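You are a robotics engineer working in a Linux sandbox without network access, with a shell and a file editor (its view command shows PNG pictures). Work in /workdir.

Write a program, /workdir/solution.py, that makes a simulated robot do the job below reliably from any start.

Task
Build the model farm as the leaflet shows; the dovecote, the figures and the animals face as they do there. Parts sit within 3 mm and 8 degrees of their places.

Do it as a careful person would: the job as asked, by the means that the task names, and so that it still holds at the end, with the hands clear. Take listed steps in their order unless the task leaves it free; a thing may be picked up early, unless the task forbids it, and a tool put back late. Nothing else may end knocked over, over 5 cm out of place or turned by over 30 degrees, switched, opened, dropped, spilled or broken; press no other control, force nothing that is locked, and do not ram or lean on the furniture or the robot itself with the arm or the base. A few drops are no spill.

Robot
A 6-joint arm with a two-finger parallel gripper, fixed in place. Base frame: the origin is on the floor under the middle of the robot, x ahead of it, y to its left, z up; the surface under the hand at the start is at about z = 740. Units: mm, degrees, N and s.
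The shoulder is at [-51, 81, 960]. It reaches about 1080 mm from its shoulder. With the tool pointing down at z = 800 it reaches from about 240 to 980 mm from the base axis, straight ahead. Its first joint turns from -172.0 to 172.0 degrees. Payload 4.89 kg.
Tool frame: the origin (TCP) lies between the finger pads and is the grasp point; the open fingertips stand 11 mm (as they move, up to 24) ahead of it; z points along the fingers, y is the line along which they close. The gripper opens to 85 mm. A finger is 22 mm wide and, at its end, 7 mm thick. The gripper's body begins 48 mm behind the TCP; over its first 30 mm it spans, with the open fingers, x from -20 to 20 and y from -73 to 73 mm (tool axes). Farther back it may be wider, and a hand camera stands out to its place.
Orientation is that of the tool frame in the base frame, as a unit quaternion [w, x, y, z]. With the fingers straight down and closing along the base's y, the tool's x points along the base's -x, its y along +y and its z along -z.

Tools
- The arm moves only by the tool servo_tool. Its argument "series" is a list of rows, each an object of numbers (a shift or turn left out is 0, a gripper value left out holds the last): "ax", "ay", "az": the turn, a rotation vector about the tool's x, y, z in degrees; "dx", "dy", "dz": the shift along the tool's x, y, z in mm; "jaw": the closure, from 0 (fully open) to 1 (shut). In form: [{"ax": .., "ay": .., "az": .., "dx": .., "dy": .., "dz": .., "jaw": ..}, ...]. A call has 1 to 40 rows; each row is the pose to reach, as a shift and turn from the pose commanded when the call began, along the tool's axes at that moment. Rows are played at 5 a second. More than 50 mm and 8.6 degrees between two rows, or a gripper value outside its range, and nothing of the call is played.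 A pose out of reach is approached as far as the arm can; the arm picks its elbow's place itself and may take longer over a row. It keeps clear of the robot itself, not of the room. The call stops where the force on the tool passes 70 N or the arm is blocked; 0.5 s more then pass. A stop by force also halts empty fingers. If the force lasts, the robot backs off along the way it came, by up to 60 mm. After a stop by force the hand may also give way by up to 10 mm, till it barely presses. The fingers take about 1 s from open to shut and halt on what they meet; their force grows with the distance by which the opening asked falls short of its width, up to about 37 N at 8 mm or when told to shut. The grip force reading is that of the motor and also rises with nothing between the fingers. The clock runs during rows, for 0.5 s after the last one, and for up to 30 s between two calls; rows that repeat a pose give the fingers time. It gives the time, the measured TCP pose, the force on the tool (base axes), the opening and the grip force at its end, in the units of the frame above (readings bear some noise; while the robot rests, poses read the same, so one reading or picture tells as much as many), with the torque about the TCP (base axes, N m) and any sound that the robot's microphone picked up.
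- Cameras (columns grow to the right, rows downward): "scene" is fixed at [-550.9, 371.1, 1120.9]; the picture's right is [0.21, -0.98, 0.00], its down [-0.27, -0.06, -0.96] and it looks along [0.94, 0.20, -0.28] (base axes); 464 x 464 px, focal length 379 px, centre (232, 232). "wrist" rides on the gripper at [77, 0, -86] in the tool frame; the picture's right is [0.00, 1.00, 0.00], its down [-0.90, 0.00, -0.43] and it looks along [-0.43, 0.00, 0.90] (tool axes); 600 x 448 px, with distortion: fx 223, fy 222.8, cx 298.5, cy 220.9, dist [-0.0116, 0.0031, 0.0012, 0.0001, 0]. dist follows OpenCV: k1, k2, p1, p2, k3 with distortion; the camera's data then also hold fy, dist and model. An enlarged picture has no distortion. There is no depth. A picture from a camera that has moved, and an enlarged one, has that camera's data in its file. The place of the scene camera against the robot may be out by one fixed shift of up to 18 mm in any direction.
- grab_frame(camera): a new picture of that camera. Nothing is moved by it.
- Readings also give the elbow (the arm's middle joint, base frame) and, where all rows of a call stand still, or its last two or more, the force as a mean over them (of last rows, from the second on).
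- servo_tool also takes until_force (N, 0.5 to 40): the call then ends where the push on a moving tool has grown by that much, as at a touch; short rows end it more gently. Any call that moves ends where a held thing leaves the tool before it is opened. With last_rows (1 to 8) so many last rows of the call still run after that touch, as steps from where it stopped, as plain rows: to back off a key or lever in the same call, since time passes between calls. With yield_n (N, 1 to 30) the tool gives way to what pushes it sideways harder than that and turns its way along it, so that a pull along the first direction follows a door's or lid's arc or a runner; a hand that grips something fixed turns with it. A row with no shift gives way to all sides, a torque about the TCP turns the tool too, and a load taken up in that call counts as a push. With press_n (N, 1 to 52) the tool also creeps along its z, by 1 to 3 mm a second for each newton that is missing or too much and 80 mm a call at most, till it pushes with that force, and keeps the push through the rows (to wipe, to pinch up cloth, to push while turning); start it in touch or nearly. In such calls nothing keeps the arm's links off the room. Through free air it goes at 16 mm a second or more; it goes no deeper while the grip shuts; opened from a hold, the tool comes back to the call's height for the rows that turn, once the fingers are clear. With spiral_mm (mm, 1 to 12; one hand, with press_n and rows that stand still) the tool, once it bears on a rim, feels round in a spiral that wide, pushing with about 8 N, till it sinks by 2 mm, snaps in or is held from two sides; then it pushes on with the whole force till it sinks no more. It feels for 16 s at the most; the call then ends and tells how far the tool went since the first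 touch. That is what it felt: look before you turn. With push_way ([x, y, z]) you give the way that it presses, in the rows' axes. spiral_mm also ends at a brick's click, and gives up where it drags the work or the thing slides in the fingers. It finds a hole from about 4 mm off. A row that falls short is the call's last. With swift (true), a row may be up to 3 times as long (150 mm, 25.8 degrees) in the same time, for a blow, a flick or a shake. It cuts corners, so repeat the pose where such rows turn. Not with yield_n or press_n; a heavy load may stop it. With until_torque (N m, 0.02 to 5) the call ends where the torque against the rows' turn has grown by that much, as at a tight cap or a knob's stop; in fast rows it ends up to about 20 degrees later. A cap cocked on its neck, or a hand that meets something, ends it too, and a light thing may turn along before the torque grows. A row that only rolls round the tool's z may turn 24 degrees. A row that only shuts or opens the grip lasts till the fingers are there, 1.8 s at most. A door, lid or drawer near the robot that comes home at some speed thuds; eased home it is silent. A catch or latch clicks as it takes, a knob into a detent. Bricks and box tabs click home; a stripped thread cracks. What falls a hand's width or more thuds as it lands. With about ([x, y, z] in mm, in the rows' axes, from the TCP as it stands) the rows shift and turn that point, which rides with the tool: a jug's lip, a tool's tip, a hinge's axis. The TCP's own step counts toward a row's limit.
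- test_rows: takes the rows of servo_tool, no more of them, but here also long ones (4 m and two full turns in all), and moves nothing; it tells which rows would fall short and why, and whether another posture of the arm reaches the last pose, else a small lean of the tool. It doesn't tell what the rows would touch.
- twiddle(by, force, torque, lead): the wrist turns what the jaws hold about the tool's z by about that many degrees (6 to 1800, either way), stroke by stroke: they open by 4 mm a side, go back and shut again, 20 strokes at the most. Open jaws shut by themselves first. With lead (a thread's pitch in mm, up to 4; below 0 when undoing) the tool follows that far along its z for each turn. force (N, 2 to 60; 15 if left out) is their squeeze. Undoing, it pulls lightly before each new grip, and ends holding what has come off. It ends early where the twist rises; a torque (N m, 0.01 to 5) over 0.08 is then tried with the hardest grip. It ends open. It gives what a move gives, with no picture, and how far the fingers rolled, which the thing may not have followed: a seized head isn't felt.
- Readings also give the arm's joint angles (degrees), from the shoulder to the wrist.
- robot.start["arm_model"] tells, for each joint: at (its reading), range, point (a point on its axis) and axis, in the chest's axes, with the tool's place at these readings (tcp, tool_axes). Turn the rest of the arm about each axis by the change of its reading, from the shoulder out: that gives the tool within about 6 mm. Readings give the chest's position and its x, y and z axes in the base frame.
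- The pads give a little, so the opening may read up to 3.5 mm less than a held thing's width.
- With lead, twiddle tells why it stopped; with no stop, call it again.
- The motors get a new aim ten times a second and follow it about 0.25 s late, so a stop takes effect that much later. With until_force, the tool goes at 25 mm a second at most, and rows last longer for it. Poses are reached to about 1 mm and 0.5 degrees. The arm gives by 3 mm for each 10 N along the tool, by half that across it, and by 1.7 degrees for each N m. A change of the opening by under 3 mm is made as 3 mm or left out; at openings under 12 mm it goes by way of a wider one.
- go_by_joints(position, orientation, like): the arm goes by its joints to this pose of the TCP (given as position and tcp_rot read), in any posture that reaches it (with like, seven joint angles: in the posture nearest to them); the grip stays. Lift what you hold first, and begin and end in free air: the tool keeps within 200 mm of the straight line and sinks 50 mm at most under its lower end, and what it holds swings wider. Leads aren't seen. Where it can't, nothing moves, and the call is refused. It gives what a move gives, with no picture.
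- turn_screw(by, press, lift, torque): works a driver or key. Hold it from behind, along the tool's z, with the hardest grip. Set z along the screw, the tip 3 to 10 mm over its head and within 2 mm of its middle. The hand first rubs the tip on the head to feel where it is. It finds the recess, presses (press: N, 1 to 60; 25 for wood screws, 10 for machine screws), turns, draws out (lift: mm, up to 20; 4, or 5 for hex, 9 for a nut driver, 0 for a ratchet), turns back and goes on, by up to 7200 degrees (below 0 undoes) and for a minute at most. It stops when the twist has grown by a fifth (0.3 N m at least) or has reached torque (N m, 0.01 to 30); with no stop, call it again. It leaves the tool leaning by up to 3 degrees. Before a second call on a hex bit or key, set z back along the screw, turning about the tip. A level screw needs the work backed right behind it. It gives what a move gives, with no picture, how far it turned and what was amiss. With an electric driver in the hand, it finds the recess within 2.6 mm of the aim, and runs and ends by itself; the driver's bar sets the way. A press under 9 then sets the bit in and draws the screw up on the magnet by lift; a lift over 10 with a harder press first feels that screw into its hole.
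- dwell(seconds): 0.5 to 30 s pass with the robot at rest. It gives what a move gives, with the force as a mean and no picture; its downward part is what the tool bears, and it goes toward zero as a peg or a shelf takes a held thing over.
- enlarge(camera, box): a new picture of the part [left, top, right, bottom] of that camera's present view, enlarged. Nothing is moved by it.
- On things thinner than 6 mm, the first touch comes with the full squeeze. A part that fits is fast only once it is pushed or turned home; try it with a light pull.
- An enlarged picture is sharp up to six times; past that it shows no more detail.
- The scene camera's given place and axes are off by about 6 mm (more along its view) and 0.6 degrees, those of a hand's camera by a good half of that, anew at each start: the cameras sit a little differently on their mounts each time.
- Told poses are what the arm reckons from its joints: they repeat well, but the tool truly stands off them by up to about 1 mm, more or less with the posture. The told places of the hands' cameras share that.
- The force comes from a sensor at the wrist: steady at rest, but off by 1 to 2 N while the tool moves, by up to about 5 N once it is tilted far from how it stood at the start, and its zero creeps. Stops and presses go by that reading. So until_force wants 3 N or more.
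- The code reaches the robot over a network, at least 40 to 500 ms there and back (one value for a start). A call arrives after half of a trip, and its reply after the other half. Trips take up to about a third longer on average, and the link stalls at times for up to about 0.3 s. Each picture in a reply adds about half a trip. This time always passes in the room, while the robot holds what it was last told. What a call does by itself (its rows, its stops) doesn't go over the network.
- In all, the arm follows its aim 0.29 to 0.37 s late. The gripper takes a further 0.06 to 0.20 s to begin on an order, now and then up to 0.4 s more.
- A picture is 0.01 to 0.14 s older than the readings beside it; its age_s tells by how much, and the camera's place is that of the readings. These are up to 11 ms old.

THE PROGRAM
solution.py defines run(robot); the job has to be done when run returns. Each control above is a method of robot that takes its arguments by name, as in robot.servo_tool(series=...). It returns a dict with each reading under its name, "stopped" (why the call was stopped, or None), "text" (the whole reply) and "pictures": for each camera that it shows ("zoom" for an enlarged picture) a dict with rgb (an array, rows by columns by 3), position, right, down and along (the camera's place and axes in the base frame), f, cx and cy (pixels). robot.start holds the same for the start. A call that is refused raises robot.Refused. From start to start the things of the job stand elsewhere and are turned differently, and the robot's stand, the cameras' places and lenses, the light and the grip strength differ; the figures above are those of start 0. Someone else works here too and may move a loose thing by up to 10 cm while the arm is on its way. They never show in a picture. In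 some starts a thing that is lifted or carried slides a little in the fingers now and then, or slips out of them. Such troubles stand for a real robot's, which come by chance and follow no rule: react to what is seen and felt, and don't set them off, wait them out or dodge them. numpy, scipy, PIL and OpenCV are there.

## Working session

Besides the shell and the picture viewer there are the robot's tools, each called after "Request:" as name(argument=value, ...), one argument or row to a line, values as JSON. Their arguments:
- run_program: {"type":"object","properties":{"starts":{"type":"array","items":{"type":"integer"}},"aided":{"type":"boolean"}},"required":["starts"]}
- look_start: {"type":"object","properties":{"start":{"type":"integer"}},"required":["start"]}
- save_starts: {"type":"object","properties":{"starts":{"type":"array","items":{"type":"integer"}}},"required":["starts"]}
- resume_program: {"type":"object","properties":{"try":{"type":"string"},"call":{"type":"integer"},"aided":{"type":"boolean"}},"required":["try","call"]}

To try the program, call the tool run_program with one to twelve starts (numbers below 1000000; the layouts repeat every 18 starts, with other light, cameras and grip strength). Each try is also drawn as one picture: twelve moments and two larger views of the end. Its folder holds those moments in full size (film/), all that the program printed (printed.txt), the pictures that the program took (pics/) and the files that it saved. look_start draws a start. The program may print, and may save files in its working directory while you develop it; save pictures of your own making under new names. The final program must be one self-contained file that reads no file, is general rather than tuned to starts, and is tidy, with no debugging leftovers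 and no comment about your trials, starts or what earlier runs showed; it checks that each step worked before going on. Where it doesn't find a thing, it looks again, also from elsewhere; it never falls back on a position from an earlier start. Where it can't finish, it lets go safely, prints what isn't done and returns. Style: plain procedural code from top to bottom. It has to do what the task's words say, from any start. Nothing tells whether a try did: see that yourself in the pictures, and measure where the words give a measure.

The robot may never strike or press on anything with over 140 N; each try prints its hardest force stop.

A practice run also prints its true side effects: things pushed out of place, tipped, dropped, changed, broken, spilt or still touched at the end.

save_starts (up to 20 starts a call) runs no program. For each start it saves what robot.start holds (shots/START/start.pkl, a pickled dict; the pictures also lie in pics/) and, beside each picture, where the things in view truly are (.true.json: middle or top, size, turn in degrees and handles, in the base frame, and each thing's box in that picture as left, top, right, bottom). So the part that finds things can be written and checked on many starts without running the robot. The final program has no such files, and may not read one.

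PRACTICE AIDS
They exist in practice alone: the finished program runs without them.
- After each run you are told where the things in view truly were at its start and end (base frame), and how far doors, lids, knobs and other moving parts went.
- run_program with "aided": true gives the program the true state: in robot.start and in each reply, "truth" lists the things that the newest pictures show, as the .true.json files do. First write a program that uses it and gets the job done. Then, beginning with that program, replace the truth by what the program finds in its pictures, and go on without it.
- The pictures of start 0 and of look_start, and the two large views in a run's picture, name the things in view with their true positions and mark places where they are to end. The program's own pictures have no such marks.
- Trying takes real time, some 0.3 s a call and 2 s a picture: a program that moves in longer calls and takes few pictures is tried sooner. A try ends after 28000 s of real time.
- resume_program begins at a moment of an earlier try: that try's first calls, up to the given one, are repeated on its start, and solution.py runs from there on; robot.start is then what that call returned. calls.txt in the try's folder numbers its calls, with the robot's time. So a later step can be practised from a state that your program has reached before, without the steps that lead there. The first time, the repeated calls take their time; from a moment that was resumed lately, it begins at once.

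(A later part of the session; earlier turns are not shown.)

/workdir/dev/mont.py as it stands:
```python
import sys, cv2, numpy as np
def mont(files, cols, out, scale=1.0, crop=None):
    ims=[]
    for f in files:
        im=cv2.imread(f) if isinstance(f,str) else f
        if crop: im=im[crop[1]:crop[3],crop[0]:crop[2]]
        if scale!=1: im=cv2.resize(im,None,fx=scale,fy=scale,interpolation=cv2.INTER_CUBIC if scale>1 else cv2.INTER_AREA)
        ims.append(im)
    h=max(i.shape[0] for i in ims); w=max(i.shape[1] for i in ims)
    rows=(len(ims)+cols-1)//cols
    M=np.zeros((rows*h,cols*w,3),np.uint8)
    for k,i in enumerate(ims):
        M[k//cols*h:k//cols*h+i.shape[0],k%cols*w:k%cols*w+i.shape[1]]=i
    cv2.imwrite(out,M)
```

View /workdir/dev/m2.png

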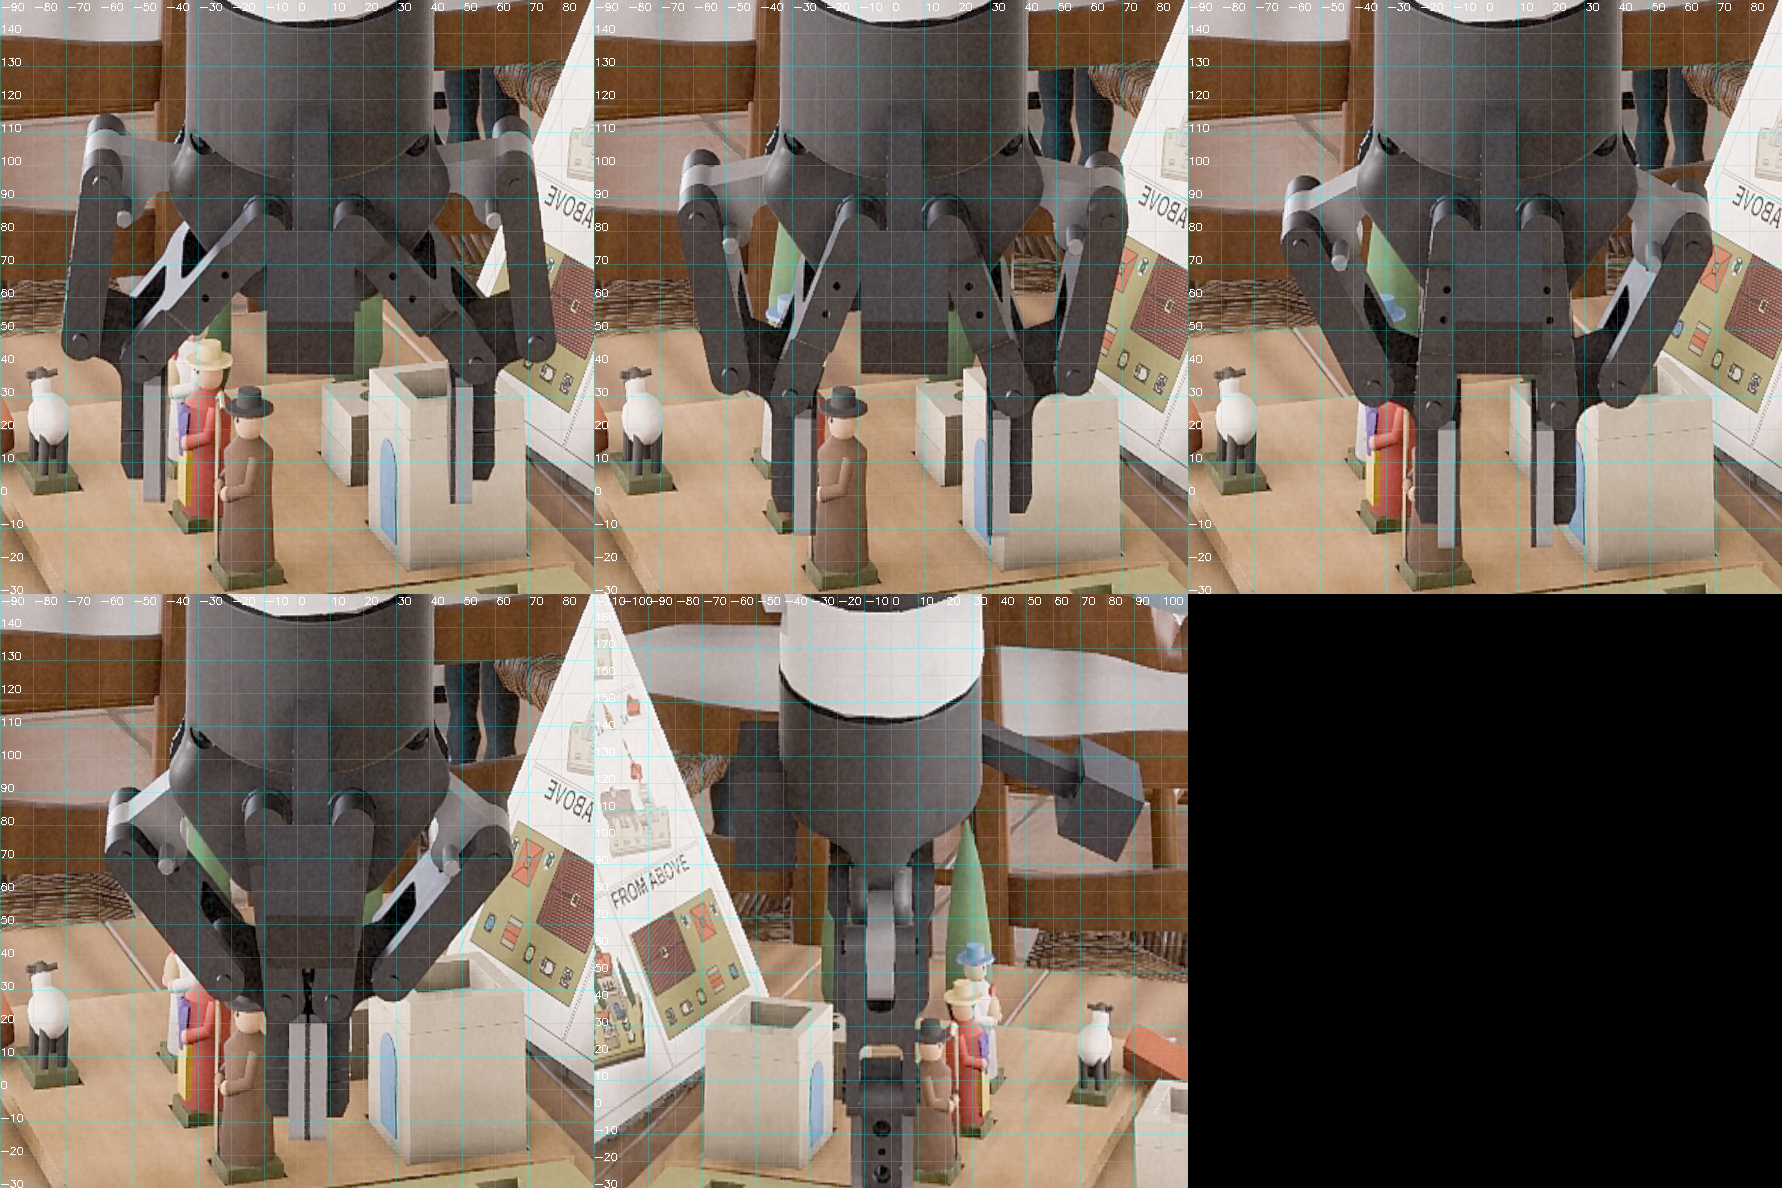

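```bash
cd /workdir; ls -la . dev dev/src; cat dev/tune.out | tail -50; ps aux | grep tune | head
```

```text
.:
total 32
drwxr-xr-x  7 agent agent 4096 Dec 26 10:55 .
drwxr-xr-x 22 root  root  4096 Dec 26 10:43 ..
drwxr-xr-x  4 agent agent 4096 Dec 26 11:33 dev
drwxr-xr-x  2 agent agent 4096 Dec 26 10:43 pics
drwxr-xr-x 11 agent agent 4096 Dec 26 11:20 runs
drwxr-xr-x 20 agent agent 4096 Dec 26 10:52 shots
-rw-r--r--  1 agent agent 2443 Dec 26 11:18 solution.py
drwxr-xr-x  3 agent agent 4096 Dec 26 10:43 start0

dev:
total 11528
drwxr-xr-x 4 agent agent    4096 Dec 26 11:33 .
drwxr-xr-x 7 agent agent    4096 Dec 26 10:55 ..
drwxr-xr-x 2 agent agent    4096 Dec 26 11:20 __pycache__
-rw-r--r-- 1 agent agent    3291 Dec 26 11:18 base.py
-rw-r--r-- 1 agent agent     184 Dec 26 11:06 cal3.npy
-rw-r--r-- 1 agent agent    1714 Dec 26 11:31 chk.py
-rw-r--r-- 1 agent agent    1697 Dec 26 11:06 geo.py
-rw-r--r-- 1 agent agent     953 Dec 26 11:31 lib.py
-rw-r--r-- 1 agent agent 2613669 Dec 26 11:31 m1.png
-rw-r--r-- 1 agent agent 3101733 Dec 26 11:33 m2.png
-rw-r--r-- 1 agent agent 3156323 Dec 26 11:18 m3.png
-rw-r--r-- 1 agent agent 2865137 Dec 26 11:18 m4.png
-rw-r--r-- 1 agent agent     594 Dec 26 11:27 meas.py
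-rw-r--r-- 1 agent agent     635 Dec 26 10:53 mont.py
-rw-r--r-- 1 agent agent    2426 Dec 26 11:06 plate.py
drwxr-xr-x 2 agent agent    4096 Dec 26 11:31 src
-rw-r--r-- 1 agent agent       0 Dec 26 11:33 tune.out
-rw-r--r-- 1 agent agent    3534 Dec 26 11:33 tune.py

dev/src:
total 32
drwxr-xr-x 2 agent agent 4096 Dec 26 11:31 .
drwxr-xr-x 4 agent agent 4096 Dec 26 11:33 ..
-rw-r--r-- 1 agent agent 7649 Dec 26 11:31 a_geom.py
-rw-r--r-- 1 agent agent 4452 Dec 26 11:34 b_parts.py
-rw-r--r-- 1 agent agent 6634 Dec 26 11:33 d_see.py
agent     1688  0.0  0.0   4320  2652 ?        S    11:34   0:00 grep tune
```

```bash
cd /workdir/dev; cat src/a_geom.py src/b_parts.py src/d_see.py
```

```text
"""Builds the model farm of the leaflet.

All parts and the furniture are known as sets of convex pieces. The hand camera is calibrated on the green base plate,
the parts are found by fitting their shapes to pictures, and each is then gripped, stood up if it lies, led into its
socket under the camera's eye and checked there.

Lengths are in mm, angles in degrees, poses are 4 x 4 matrices. Unless told otherwise they are in the farm's frame:
the origin lies on the work board under the middle of the base plate, x runs to the right, y towards the leaflet.
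"""
import itertools
from types import SimpleNamespace

import cv2
import numpy as np
from scipy import ndimage
from scipy.optimize import least_squares
from scipy.spatial import ConvexHull
from scipy.spatial.transform import Rotation

RANDOM = np.random.default_rng(0)
X, Y, Z = np.eye(3)


# ---------------------------------------------------------------------------------------------------------- geometry

def unit(v):
    v = np.asarray(v, float)
    return v / np.maximum(np.linalg.norm(v, axis=-1, keepdims=True), 1e-9)


def pose(place=(0, 0, 0), axes=np.eye(3)):
    T = np.eye(4)
    T[:3, :3], T[:3, 3] = axes, place
    return T


def turn(axis, degrees):
    return pose(axes=Rotation.from_rotvec(np.asarray(axis) * degrees, degrees=True).as_matrix())


def inverse(T):
    return pose(-T[:3, :3].T @ T[:3, 3], T[:3, :3].T)


def apply(T, points):
    return np.asarray(points, float) @ T[:3, :3].T + T[:3, 3]


def nudge(step):
    """The pose for a shift (step[:3]) and a rotation vector (step[3:6])."""
    return pose(step[:3], Rotation.from_rotvec(step[3:6], degrees=True).as_matrix())


def turn_vector(T):
    return Rotation.from_matrix(T[:3, :3]).as_rotvec(degrees=True)


def angle(a, b):
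    return float(np.degrees(np.arccos(np.clip(unit(a) @ unit(b), -1, 1))))


def turn_onto(a, b):
    """The shortest turn that takes direction a to direction b."""
    axis = np.cross(a, b)
    if np.linalg.norm(axis) < 1e-6:
        axis = np.cross(a, X if abs(a[0]) < 0.9 else Y)
    return turn(unit(axis), angle(a, b))


def hull(material, points):
    return material, np.array(points, float)


def box(material, size, foot=(0, 0, 0)):
    """A box whose bottom has its middle at foot."""
    return hull(material, np.array(list(itertools.product((-.5, .5), (-.5, .5), (0, 1)))) * size + foot)


def lathe(material, profile, at=(0, 0, 0), sides=16):
    """A round piece about an upright axis; profile lists (radius, height)."""
    around = np.arange(sides) * 2 * np.pi / sides
    return hull(material, np.array([(r * np.cos(a), r * np.sin(a), z) for r, z in profile for a in around]) + at)


def rod(material, a, b, radius):
    way = np.subtract(b, a)
    points = lathe(material, [(radius, 0), (radius, np.linalg.norm(way))], sides=12)[1]
    return hull(material, apply(turn_onto(Z, unit(way)), points) + a)


def egg(material, middle, radii, dip=0):
    """An ellipsoid whose x axis dips by so many degrees."""
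    profile = [(np.sin(a), np.cos(a)) for a in np.linspace(0, np.pi, 9)]
    points = lathe(material, profile, sides=12)[1][:, ::-1] * radii
    return hull(material, apply(turn(Y, dip), points) + middle)


def gable(material, length, width, eaves, ridge):
    return hull(material, [(s * length / 2, y, z) for s in (-1, 1)
                           for y, z in ((-width / 2, eaves), (width / 2, eaves), (0, ridge))])


def arch(material, x, y, width, bottom, top):
    r = width / 2
    outline = [(-r, bottom), (r, bottom)] + [(r * np.cos(a), top - r + r * np.sin(a)) for a in np.linspace(0, np.pi, 7)]
    return hull(material, [(x + dx, y + dy, z) for dx, z in outline for dy in (-.2, .5)])


def opening(material, size, at):
    """A hole in a level face, drawn as a thin patch. One size makes it round."""
    if np.isscalar(size):
        return lathe(material, [(size / 2, -.4), (size / 2, .08)], at)
    return box(material, (*size, .48), np.subtract(at, (0, 0, .4)))


def solid(pieces):
    """Convex pieces as bounding planes, for tests of rays and points."""
    hulls = [ConvexHull(points) for _, points in pieces]
    planes = [h.equations[np.unique(h.equations.round(4), axis=0, return_index=True)[1]] for h in hulls]
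    corners = [h.points[h.vertices] for h in hulls]
    every = np.vstack(corners)
    middle = (every.min(0) + every.max(0)) / 2
    return SimpleNamespace(hulls=hulls, planes=np.vstack(planes), first=np.cumsum([0] + [len(p) for p in planes[:-1]]),
                           corners=corners, every=every, middle=middle,
                           radius=np.linalg.norm(every - middle, axis=1).max())


def gaps(shape, points):
    """About how far each point lies outside each piece; below zero it is inside."""
    return np.maximum.reduceat(points @ shape.planes[:, :3].T + shape.planes[:, 3], shape.first, axis=1)


def hidden(shape, points, eye, swell=-.15):
    """Which points the shape, grown by swell, hides from the eye. All is in the shape's frame."""
    start = points @ shape.planes[:, :3].T + shape.planes[:, 3] - swell
    rate = (eye - points) @ shape.planes[:, :3].T
    share = -start / np.where(np.abs(rate) < 1e-9, 1e-9, rate)
    enter = np.maximum.reduceat(np.where(rate <= -1e-9, share, 0), shape.first, axis=1)
    leave = np.minimum.reduceat(np.where(rate > -1e-9, share, 1), shape.first, axis=1)
    return (np.maximum(enter, 0) < np.minimum(leave, 1)).any(1)


def model(pieces, spacing=1.5):
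    """A solid with samples of its edges (rim) and of its surface (skin)."""
    shape = solid(pieces)
    area = sum(h.area for h in shape.hulls)
    density = 1500 / area
    rim, skin = [], []
    for index, ((material, _), h) in enumerate(zip(pieces, shape.hulls)):
        normals = h.equations[:, :3]
        for face, corner in itertools.product(range(len(h.simplices)), range(3)):
            other = h.neighbors[face, corner]
            a, b = h.points[np.delete(h.simplices[face], corner)]
            length = np.linalg.norm(b - a)
            if other > face and normals[face] @ normals[other] < .9999 and length > .8:
                count = max(1, int(length / spacing))
                rim += [(index, length / count, *(a + (b - a) * (k + .5) / count), *unit(b - a),
                         *normals[face], *normals[other]) for k in range(count)]
        triangles = h.points[h.simplices]
        areas = np.linalg.norm(np.cross(triangles[:, 1] - triangles[:, 0], triangles[:, 2] - triangles[:, 0]), axis=1)
        count = max(1, round(h.area * density))
        faces = np.searchsorted(np.cumsum(areas) / areas.sum(), (np.arange(count) + .5) / count)
        points = np.einsum("ni,nij->nj", RANDOM.dirichlet((1, 1, 1), count), triangles[faces])
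        skin += [(index, *point, *normals[face]) for point, face in zip(points, faces)]
    rim, skin = RANDOM.permutation(rim), RANDOM.permutation(skin)

    def bare(samples, points):
        outside = gaps(shape, points)
        outside[np.arange(len(points)), samples[:, 0].astype(int)] = 1
        return samples[outside.min(1) > .02]

    rim, skin = bare(rim, rim[:, 2:5]), bare(skin, skin[:, 1:4])
    materials = np.array([material for material, _ in pieces])
    shape.rim = SimpleNamespace(material=materials[rim[:, 0].astype(int)], length=rim[:, 1], at=rim[:, 2:5],
                                way=rim[:, 5:8], left=rim[:, 8:11], right=rim[:, 11:14],
                                sharp=(rim[:, 8:11] * rim[:, 11:14]).sum(1) < .8)
    shape.skin = SimpleNamespace(material=materials[skin[:, 0].astype(int)], at=skin[:, 1:4], normal=skin[:, 4:7],
                                 area=1 / density)
    return shape


# ------------------------------------------------------------------------------------------------------------ shapes

(OCHRE, WALNUT, TILE, STONE, RECESS, BRASS, LEAF, MOSS, GREY, WHITE, BLACK, BLUE, RED, CLOAK, STRAW, LILAC,
 GRASS, WOOD) = range(18)
TABLE, TRAY_TOP, SOCKET_FLOOR, PLATE_TOP = -12, 10, 10, 20


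def short_wall():
    pieces = [box(OCHRE, (12, 38, 75))]
    for side in (-1, 1):
        pieces += [box(BLACK, (.8, 12, 18.4), (side * 6.1, 0, 36.9))]
        pieces += [box(BLUE, (1.0, 7.2, 20.2), (side * 5.8, y, 36.3)) for y in (-9.5, 9.5)]
    return pieces


def post():
    return [box(WALNUT, (14, 14, 63)), lathe(STRAW, [(3.1, 62), (3.0, 70.6), (1.9, 73)])]


def beam():
    return [box(WALNUT, (140, 18, 12))] + [opening(BLACK, 7, (x, 0, z)) for x in (-59, 59) for z in (.32, 12)]


def barn_roof():
    return [box(WALNUT, (104, 56, 7)), box(WALNUT, (150, 106, 3.9), (0, 0, 7.4)), gable(TILE, 150, 106, 10.5, 33.4),
            box(OCHRE, (18, 18, 30), (0, 0, 24)), opening(BLACK, (12.0, 12.0), (0, 0, 54))]


def dovecote_foot():
    return [box(STONE, (48, 48, 60)), opening(RECESS, (32.9, 33.1), (0, 0, 60)), arch(BLUE, 0, -24, 18.2, 10.4, 43.9)]


def dovecote_loft():
    return ([box(STONE, (32, 32, 9)), box(STONE, (48, 48, 42), (0, 0, 8)), opening(RECESS, (33, 33), (0, 0, 50)),
             box(LEAF, (42, 1, 5.3), (0, -23.9, 16.6))] + [arch(BLACK, x, -24, 8, 23.5, 36) for x in (-13, 0, 13)])


def dovecote_roof():
    slopes = np.vstack([box(TILE, (56, 56, 10.5), (0, 0, 8.5))[1], box(TILE, (16, 16, 1), (0, 0, 34.1))[1]])
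    return [box(TILE, (32, 32, 9)), hull(TILE, slopes), box(TILE, (16, 16, 13), (0, 0, 34)),
            opening(BLACK, 7.2, (0, 0, 47))]


def finial():
    return [lathe(BRASS, [(2.1, 0), (2.7, 1), (3.0, 13)]), lathe(BRASS, [(7, 12.0), (7, 22.1), (2.5, 25.5)]),
            egg(BRASS, (0, 0, 29.0), (4.4, 4.5, 4.4)), lathe(BRASS, [(1.7, 31), (.5, 42)], sides=12)]


def well():
    return [box(STONE, (38, 38, 32)), opening(BLACK, 16.1, (0, 0, 32))] + [opening(BLACK, 5.8, (x, 0, 32)) for x in (-13.9, 14.0)]


def canopy():
    return ([lathe(BLACK, [(1.5, 0), (2.2, 1.5), (2.2, 42)], (x, 0, 0), 12) for x in (-14.0, 14.0)]
            + [rod(WALNUT, (-13, 0, 31.3), (13, 0, 31.2), 2.7), box(WALNUT, (37.1, 16.8, 9), (0, 0, 40.6)),
               gable(TILE, 40, 22, 49.4, 57)])


def cypress():
    return [box(WALNUT, (16, 16, 12.3)),
            lathe(LEAF, [(7.4, 11.3), (11.0, 20), (12.6, 32), (12.4, 50), (10.1, 70), (6.8, 90), (.8, 110)])]


def donkey():
    pieces = [box(MOSS, (48, 18, 11.7)), egg(GREY, (-1.8, 0, 36.8), (19.4, 8.6, 8.5)),
              rod(GREY, (11.8, 0, 39.9), (18.3, 0, 50.2), 4.2), egg(BLACK, (22.8, 0, 49.9), (7.1, 4.2, 4.3), 20)]
    for side in (-1, 1):
        pieces += [rod(BLACK, (x, side * 4.2, 9), (x, side * 3.9, 32), 2.0) for x in (-14.1, 9.7)]
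        pieces += [rod(BLACK, (18.3, side * 2, 52), (17.3, side * 3.5, 60.1), 1.3)]
    return pieces


def sheep():
    pieces = [box(MOSS, (32, 18, 12.2)), egg(WHITE, (-2.1, 0, 29.0), (12.9, 8.6, 8.5)),
              rod(WHITE, (7.0, 0, 31), (11.8, 0, 37.8), 4.1), egg(BLACK, (15.0, 0, 37.7), (7.2, 4.3, 4.3), 20)]
    for side in (-1, 1):
        pieces += [rod(BLACK, (x, side * 4.0, 11), (x, side * 4.1, 25), 2.1) for x in (-9.8, 6.5)]
        pieces += [rod(BLACK, (12.0, side * 2, 40.3), (11, side * 6.7, 41), 1.3)]
    return pieces


def figure(dress, hat, extras):
    pieces = [box(MOSS, (22, 22, 12.0)), lathe(dress, [(10.5, 11), (8.5, 46.0), (4.0, 52.0)]),
              egg(STRAW, (0, 0, 56.5), (5.5, 5.5, 5.5)), lathe(hat, [(9.5, 61.0), (9.5, 62.5)]),
              lathe(hat, [(5.0, 62), (4.6, 68.0)])]
    for side in (-1, 1):
        pieces += [rod(dress, (side * 8.0, 0, 47.5), (side * 10.6, -2.0, 37.5), 2.5),
                   rod(dress, (side * 10.6, -2.0, 37.5), (side * 4.5, -8.5, 34.0), 2.3)]
    return pieces + extras


def shepherd():
    return figure(CLOAK, BLACK, [rod(STRAW, (7.1, -10.8, 11), (6.9, -10.6, 64), 1)])


def flower_seller():
    apron = [(x, y + dy, z) for x in (-5.6, 5.6) for y, z in ((-10.7, 13.5), (-9.9, 33)) for dy in (0, 2)]
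    lavender = [(x, y, z) for w, z in ((1.5, 30), (6.3, 47)) for x in (-w, w) for y in (-12.3, -10)]
    return figure(RED, STRAW, [hull(OCHRE, apron), hull(LILAC, lavender)])


def hen_keeper():
    return figure(WHITE, BLUE, [egg(STRAW, (0, -9.0, 39.0), (5.0, 4.0, 6.0)), box(RED, (8.0, 2.0, 4.0), (0, -9.5, 47.0))])


# ---------------------------------------------------------------------------------------------------------- pictures

def make_view(picture, camera):
    """A picture with its camera's pose as told (base frame); place_view() puts it into the farm's frame."""
    axes = Rotation.from_matrix(np.array([picture["right"], picture["down"], picture["along"]]).T).as_matrix()
    return SimpleNamespace(camera=camera, told=pose(picture["position"], axes), told_f=picture["f"],
                           centre=np.array([picture["cx"], picture["cy"]]) - .5,
                           rgb=np.ascontiguousarray(picture["rgb"], np.float32),
                           size=np.array(picture["rgb"].shape[1::-1]))


def place_view(view, farm, mount):
    """farm is the farm's pose in the base frame; mount is the camera's error: shift, turn and zoom in percent."""
    view.pose = inverse(farm) @ view.told @ nudge(mount)
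    view.eye, view.f = view.pose[:3, 3], view.told_f * (1 + mount[6] / 100)
    return view


def project(view, points):
    local = (points - view.eye) @ view.pose[:3, :3]
    return view.centre + view.f * local[..., :2] / np.maximum(local[..., 2:], 1)


def in_frame(view, pixels, margin=1):
    return ((pixels >= margin) & (pixels <= view.size - 1 - margin)).all(-1)


def sample(image, pixels):
    """The image's values at an array of pixels, rows by columns by 2."""
    pixels = np.clip(pixels, -9, 9999).astype(np.float32)
    return cv2.remap(image, pixels[..., 0], pixels[..., 1], cv2.INTER_LINEAR, borderMode=cv2.BORDER_REPLICATE)


def in_sight(view, points, others):
    """Which points lie in the picture and behind none of the others, given as (shape, pose, swell)."""
    clear = in_frame(view, project(view, points), 3)
    if not clear.any():
        return clear
    middle = points.mean(0)
    spread = np.linalg.norm(points - middle, axis=1).max()
    way = view.eye - middle
    for shape, T, swell in others:
        offset = apply(T, shape.middle) - middle
        aside = offset - way * np.clip(offset @ way / (way @ way), 0, 1)
        if np.linalg.norm(aside) < shape.radius + spread + 3 and clear.any():
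            back = inverse(T)
            clear[clear] = ~hidden(shape, apply(back, points[clear]), apply(back, view.eye), swell)
    return clear


def outline(shape, T, view, others, most=500):
    """The numbers of the rim samples that should show as edges, and which of these are contours."""
    rim = shape.rim
    towards = unit(apply(inverse(T), view.eye) - rim.at)
    left, right = (rim.left * towards).sum(1), (rim.right * towards).sum(1)
    contour = left * right < 0
    chosen = np.flatnonzero(contour | (rim.sharp & (left > 0)))[:most]
    chosen = chosen[in_sight(view, apply(T, rim.at[chosen]), [(shape, T, -.05)] + others)]
    return chosen, contour[chosen]


def edge_frames(view, points, ways):
    """For points on edges: their pixels, the edges' normals in the picture and the pixels per mm."""
    pixels = project(view, points)
    along = unit(project(view, points + ways * .1) - pixels)
    return pixels, along[:, ::-1] * (1, -1), view.f / ((points - view.eye) @ view.pose[:3, 2])


def find_edges(view, pixels, normals, reach):
    """Looks across each expected edge, up to reach pixels; gives the offset and the contrast of the edge found."""
    steps = np.arange(-np.ceil(reach) - 3, np.ceil(reach) + 3.1, .5)
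    line = pixels[:, None] + normals[:, None] * steps[:, None]
    sideways = normals[:, None, ::-1] * (1.5, -1.5)
    colours = sum(sample(view.rgb, line + k * sideways) for k in (-1, 0, 1)) / 3
    slope = 2 * ndimage.gaussian_filter1d(colours, 1.6, axis=1, order=1, mode="nearest")
    contrast = np.linalg.norm(slope, axis=2) / (colours.mean((1, 2))[:, None] + 25)
    before, here, after = contrast[:, :-2], contrast[:, 1:-1], contrast[:, 2:]
    peaks = (here >= before) & (here > after) & (np.abs(steps[1:-1]) <= reach + .5)
    merit = peaks * np.sqrt(here) * np.exp(-(steps[1:-1] / reach) ** 2)
    best = np.arange(len(pixels)), merit.argmax(1)
    curve = np.minimum(before[best] - 2 * here[best] + after[best], -1e-9)
    offset = steps[1:-1][best[1]] + np.clip(.25 * (before[best] - after[best]) / curve, -.25, .25)
    return offset, here[best] * peaks[best]


def fit_pose(shape, T, views, others, reaches=(2, 1.5, 1, .7, .5), slack=None, around=None):
    """Moves a shape till its edges lie on those in the views. Gives its pose and each view's share of matched edges.

    reaches are the search ranges of the rounds in mm. slack says how far the shape is expected to lie from T, as
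    shifts and turns along the axes of the pose around.
    """
    around = pose(apply(T, shape.middle)) if around is None else around
    slack = np.array((10, 10, 10, 20, 20, 20) if slack is None else slack, float)
    start, step, shares = inverse(around) @ T, np.zeros(6), []
    for reach in reaches:
        rates, misses, weights, shares = [], [], [], []
        for view in views:
            chosen, contour = outline(shape, T, view, others + view.hand)
            if len(chosen) < 8:
                shares.append(np.nan)
                continue
            points = apply(T, shape.rim.at[chosen])
            pixels, normals, scale = edge_frames(view, points, shape.rim.way[chosen] @ T[:3, :3].T)
            offset, contrast = find_edges(view, pixels, normals, max(1.5, reach * scale.mean()))
            moved = [around @ nudge(step + .01 * e) @ start for e in np.eye(6)]
            rates.append(np.array([((project(view, apply(M, shape.rim.at[chosen])) - pixels) * normals).sum(1) * 100
                                   for M in moved]).T / scale[:, None])
            misses.append(offset / scale)
            trust = np.clip(contrast / .06 - .15, 0, 1)
            weight = np.where(contour, 1, .5) * np.minimum(1, scale.mean() / 3)
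            weights.append(trust * weight)
            hit = np.abs(offset) < np.maximum(1, .45 * scale)
            shares.append(float(np.average(hit * np.minimum(1, trust * 3), weights=weight)))
        if not rates:
            break
        rates, misses, weights = np.vstack(rates), np.concatenate(misses), np.concatenate(weights)
        change = np.zeros(6)
        for width in (reach, .6 * reach, .4 * reach, .35 * reach):
            w = weights / (1 + ((misses - rates @ change) / width) ** 2) ** 2
            change = np.linalg.solve(rates.T @ (rates * w[:, None]) + np.diag(slack ** -2.),
                                     rates.T @ (w * misses) - step / slack ** 2)
        step = step + change
        T = around @ nudge(step) @ start
    return T, np.array(shares)
```

```bash
cd /workdir/dev; cat base.py lib.py chk.py; cat plate.py
```

```text
import numpy as np, cv2, pickle, time, os, sys
from scipy.spatial.transform import Rotation as Rot, Slerp
CAM_P=np.array([77.,0,-86]); 
_a=np.radians(25.5)
CAM_R=np.array([[0,1,0],[-np.cos(_a),0,-np.sin(_a)],[-np.sin(_a),0,np.cos(_a)]]).T
def q2R(q): return Rot.from_quat([q[1],q[2],q[3],q[0]]).as_matrix()
def Rz(d): return Rot.from_euler('z',d,degrees=True).as_matrix()
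def Ry(d): return Rot.from_euler('y',d,degrees=True).as_matrix()
def Rx(d): return Rot.from_euler('x',d,degrees=True).as_matrix()
DOWN=np.diag([-1.,1,-1])
def unit(v): v=np.asarray(v,float); return v/np.linalg.norm(v)
def ik(p,z):
    W=p-242*z-np.array([60,0,960.])
    q1=np.arctan2(W[1],W[0])-np.arcsin(min(1,133.9/np.hypot(W[0],W[1])))
    n=np.array([-np.sin(q1),np.cos(q1),0]); a5=unit(np.cross(n,z))
    P=W+100*a5; r=P[0]*n[1]-P[1]*n[0]
    return np.degrees(q1),a5,np.hypot(r,P[2])
def roll(p,R):
    a5=ik(p,R[:,2])[1]; return np.degrees(np.arctan2(np.cross(a5,R[:,0])@R[:,2],a5@R[:,0]))
def fromroll(p,z,q):
    a5=ik(p,z)[1]; q=np.radians(q); x=a5*np.cos(q)+np.cross(z,a5)*np.sin(q); return np.array([x,np.cross(z,x),z]).T
class Arm:
    def __init__(s,robot):
        s.r=robot; s.last=robot.start; s.p=np.array(robot.start['position'],float); s.R=q2R(robot.start['tcp_rot'])
    def path(s,p,R,step=45):
        q0,q1=roll(s.p,s.R),roll(p,R); n=1
        while True:
            P=[s.p+(p-s.p)*k/n for k in range(n+1)]
            Rs=[fromroll(P[k],unit(s.R[:,2]*(1-k/n)+R[:,2]*k/n),q0+(q1-q0)*k/n) for k in range(n+1)]
            if np.linalg.norm(P[1]-P[0])<=step and max(np.degrees(Rot.from_matrix(a.T@b).magnitude()) for a,b in zip(Rs,Rs[1:]))<8: return list(zip(P,Rs))[1:]
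            n+=1
    def go(s,p,R,jaw=None,step=45,**kw):
        path=s.path(np.array(p,float),R,step)
        for i in range(0,len(path),20):
            rows=[]
            for P,Q in path[i:i+20]:
                d=s.R.T@(P-s.p); rv=Rot.from_matrix(s.R.T@Q).as_rotvec(degrees=True)
                rows.append(dict(dx=d[0],dy=d[1],dz=d[2],ax=rv[0],ay=rv[1],az=rv[2]))
                if jaw is not None: rows[-1]['jaw']=jaw
            s.last=s.r.servo_tool(series=rows,**kw); s.p=P; s.R=Q
            if s.last['stopped'] or np.linalg.norm(s.last['position']-P)>4: 
                print('stopped',s.last['stopped'],np.round(P),[l for l in s.last['text'].split('\n') if l.split(':')[0] not in ('t','tcp_rot','contact_force','ft_torque','grip_width','finger_force','elbow','chest position','chest axes')]); s.p=np.array(s.last['position'],float); s.R=q2R(s.last['tcp_rot']); break
        return s.last
    def cam(s,eye,yaw,pitch,**kw):
        R=Rz(yaw)@Ry(-(pitch-25.5))@DOWN
        return s.go(np.array(eye)-R@CAM_P,R,**kw)
    def view(s,P,yaw,pitch,dist,w,up=12):
        d=Rz(yaw)@Ry(-pitch)@np.array([0,0,-1.]); eye=np.array(P)-d*dist
        R=Rz(yaw)@Ry(-(pitch+up-25.5))@DOWN; p=eye-R@CAM_P
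        if abs(roll(p,R))>172 or ik(p,R[:,2])[2]>805: print('skip',P,yaw,pitch); return
        s.go(p,R); d=s.r.dwell(seconds=0.5)
        c=np.array([298.5,221-223*np.tan(np.radians(up))]); h=w*448/600
        r=s.r.enlarge(camera='wrist',box=[int(c[0]-w/2),int(max(0,c[1]-h/2)),int(c[0]+w/2),int(c[1]+h/2)])
        d["pictures"]=r["pictures"]; return d
def uv(u,v,z): return np.array([(u+v)*.70711,(v-u)*.70711,z])
import glob, pickle, time, sys
for _f in sorted(glob.glob('/workdir/dev/src/[a-z]_*.py')):
    exec(compile(open(_f).read(),_f,'exec'))
from mont import mont
def draw(view,items,k=1,col=(0,255,0),crop=True,others=[]):
    im=cv2.resize(view.rgb.astype(np.uint8)[...,::-1],None,fx=k,fy=k,interpolation=cv2.INTER_CUBIC).copy(); allp=[]
    for shape,T in items:
        ch,c=outline(shape,T,view,others+view.hand,3000); p=(project(view,apply(T,shape.rim.at[ch]))+.5)*k-.5; allp.append(p)
        for q in p: cv2.circle(im,(int(q[0]*16),int(q[1]*16)),10,col,-1,cv2.LINE_AA,4)
    if crop and len(np.vstack(allp)):
        p=np.vstack(allp); a=np.maximum(p.min(0)-15,0).astype(int); b=(p.max(0)+15).astype(int); im=im[a[1]:b[1],a[0]:b[0]]
    return im[::-1,::-1].copy() if view.camera=='wrist' else im
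def fitbox(im,w,h):
    s=min(w/im.shape[1],h/im.shape[0]); return cv2.resize(im,None,fx=s,fy=s,interpolation=cv2.INTER_AREA if s<1 else cv2.INTER_CUBIC)
from lib import *
cal=np.load('cal3.npy'); farm=turn(Z,-45)@pose((-9.2,655.15,751.85))
LL={k:pickle.load(open(f'../runs/{k}_start3/log.pkl','rb')) for k in ('006','007','008')}
def VW(k,i):
    v=place_view(make_view(LL[k][i][1]['pictures']['zoom'],'wrist'),farm,cal); v.centre+=.5; v.hand=[]; return v
P=lambda x,y,yaw=0,z=0: pose((x,y,z))@turn(Z,yaw)
S=dict(short_wall=(P(-415.8,-30.8,70),[('007',1),('006',17),('006',16)]),post=(P(-325,10),[('007',2),('006',17),('006',15)]),
donkey=(P(-194.7,-107,100),[('007',3),('007',5),('007',4)]),barn_roof=(P(-381.8,-148,28),[('007',6),('007',7),('007',8)]),
finial=(P(-103.2,-138.3),[('007',10),('007',9)]),dovecote_loft=(P(199.2,-150),[('008',0),('008',1),('008',2)]),
dovecote_roof=(P(284.2,-155),[('008',3),('008',4),('008',23)]),canopy=(pose((414.2,-156.6,16))@turn(Z,-96)@turn(X,17)@pose((0,0,-28.5)),[('008',6),('008',7),('008',5)]),
dovecote_foot=(P(220,65),[('008',8),('008',13),('006',19)]),well=(P(300,65),[('008',9),('008',18),('006',22)]),cypress=(P(375,10),[('008',10),('006',22),('006',20)]),
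shepherd=(P(211,-20),[('008',12),('008',13),('008',11)]),flower_seller=(P(265,-20),[('008',15),('008',16),('008',14)]),hen_keeper=(P(320,-10),[('008',18),('008',19),('008',17)]),
sheep=(P(325,-70),[('008',21),('008',22),('008',20)]))
if __name__=='__main__':
    ims=[]
    for n in (sys.argv[1:] or S):
        T0,vs=S[n]; vs=[VW(*v) for v in vs]; m=model(globals()[n]())
        t=time.time(); T,sh=fit_pose(m,T0,vs,[],(3,3,2,1.5,1,.7,.5,.5))
        print(n,np.round(T[:3,3],2),np.round(turn_vector(T),1),np.round(sh,2),len(m.rim.at),len(m.planes),round(time.time()-t,2))
        ims+=[fitbox(draw(v,[(m,T)]),300,330) for v in vs[:2]]
    mont(ims,6,'m1.png')
from geo import *
from scipy.optimize import least_squares
from scipy.ndimage import map_coordinates, gaussian_filter1d
L=pickle.load(open('../runs/006_start3/log.pkl','rb'))
V=[View(L[i][1]['pictures']['zoom']) for i in range(3,15)]
H=np.array([[-156,-22,712.5,725.5],[-156,-143,668,707],[-35,-22,667,706],[-114,-64,663,682],[-157.5,-142.5,636.5,652],[-36,-21,636,651.5],[7,24,702,719],[45,95,667.5,717.5],[115,132,694,711],[19,59,577,617],[-154,-131.5,576,599.5],[-104.5,-71,576,595],[-40,-16.5,576,599],[94,117.5,581,604.5]])+np.array([2.5,2.5,7,7])
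cal=np.array([0,0,0,0,0,0,0.]); z=772
def pts(H,z):
    P=[];N=[];I=[]
    for i,h in enumerate(H):
        for j in range(4):
            a,b=(h[2],h[3]) if j<2 else (h[0],h[1])
            for t in np.linspace(.2,.8,5):
                s=a+(b-a)*t
                P.append((h[j],s,z) if j<2 else (s,h[j],z)); N.append([(-1,0,0),(1,0,0),(0,-1,0),(0,1,0)][j]); I.append(i*4+j)
    return np.array(P),np.array(N,float),np.array(I)
def unpack(x): return x[:7],x[7],x[8],x[9:].reshape(-1,4)
x=np.r_[cal,z,0,H.ravel()]
C=np.array([-10,655,0])
for it,rng in enumerate((10,7,4,2,1,1)):
    cal,z,yaw,H=unpack(x); P,N,I=pts(H,z); P=(P-C)@Rz(yaw).T+C; obs=[]
    for k,v in enumerate(V):
        v.set(cal); g=v.rgb[...,1].astype(float)
        t=np.linspace(-rng,rng,81)
        X=v.proj(P[:,None]+N[:,None]*t[None,:,None]); ok=(X>2).all((1,2))&(X[...,0]<597).all(1)&(X[...,1]<444).all(1)
        if it>2: ok&=((v.p-P)*N).sum(1)>0
        pr=map_coordinates(g,[X[...,1],X[...,0]],order=3); d=gaussian_filter1d(pr,3 if it>2 else 2,axis=1,order=1,mode='nearest'); j=d.argmax(1); ok&=(j>0)&(j<80)
        obs.append((np.where(ok)[0],X[np.arange(len(P)),j][ok]))
    x0=x.copy()
    def res(x,dbg=False):
        cal,z,yaw,H=unpack(x); P,N,I=pts(H,z); r=[]
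        for v,(idx,X) in zip(V,obs):
            Q=(v.set(cal).onz(X,z)-C)@Rz(yaw)+C; r.append(((Q-P[idx])*N[idx]).sum(1))
            if dbg: print('  ',len(idx),[round(float(np.median((r[-1]*N[idx,a])[N[idx,a]!=0])),2) for a in (0,1)],np.round(np.median(np.abs(r[-1])),2))
        return np.r_[np.concatenate(r),(x[9:]-x0[9:])*(.01 if it>1 else 3),cal[:3]/30,cal[3:6]/3,cal[6]]
    s=least_squares(res,x,loss='soft_l1',f_scale=.3); x=s.x; print(np.round(x[:9],2),np.median(abs(s.fun)))
res(x,True)
cal,z,yaw,H=unpack(x)
for h in H: print(np.round([(h[0]+h[1])/2,(h[2]+h[3])/2,h[1]-h[0],h[3]-h[2]],2))
np.save('cal3.npy',cal)
```

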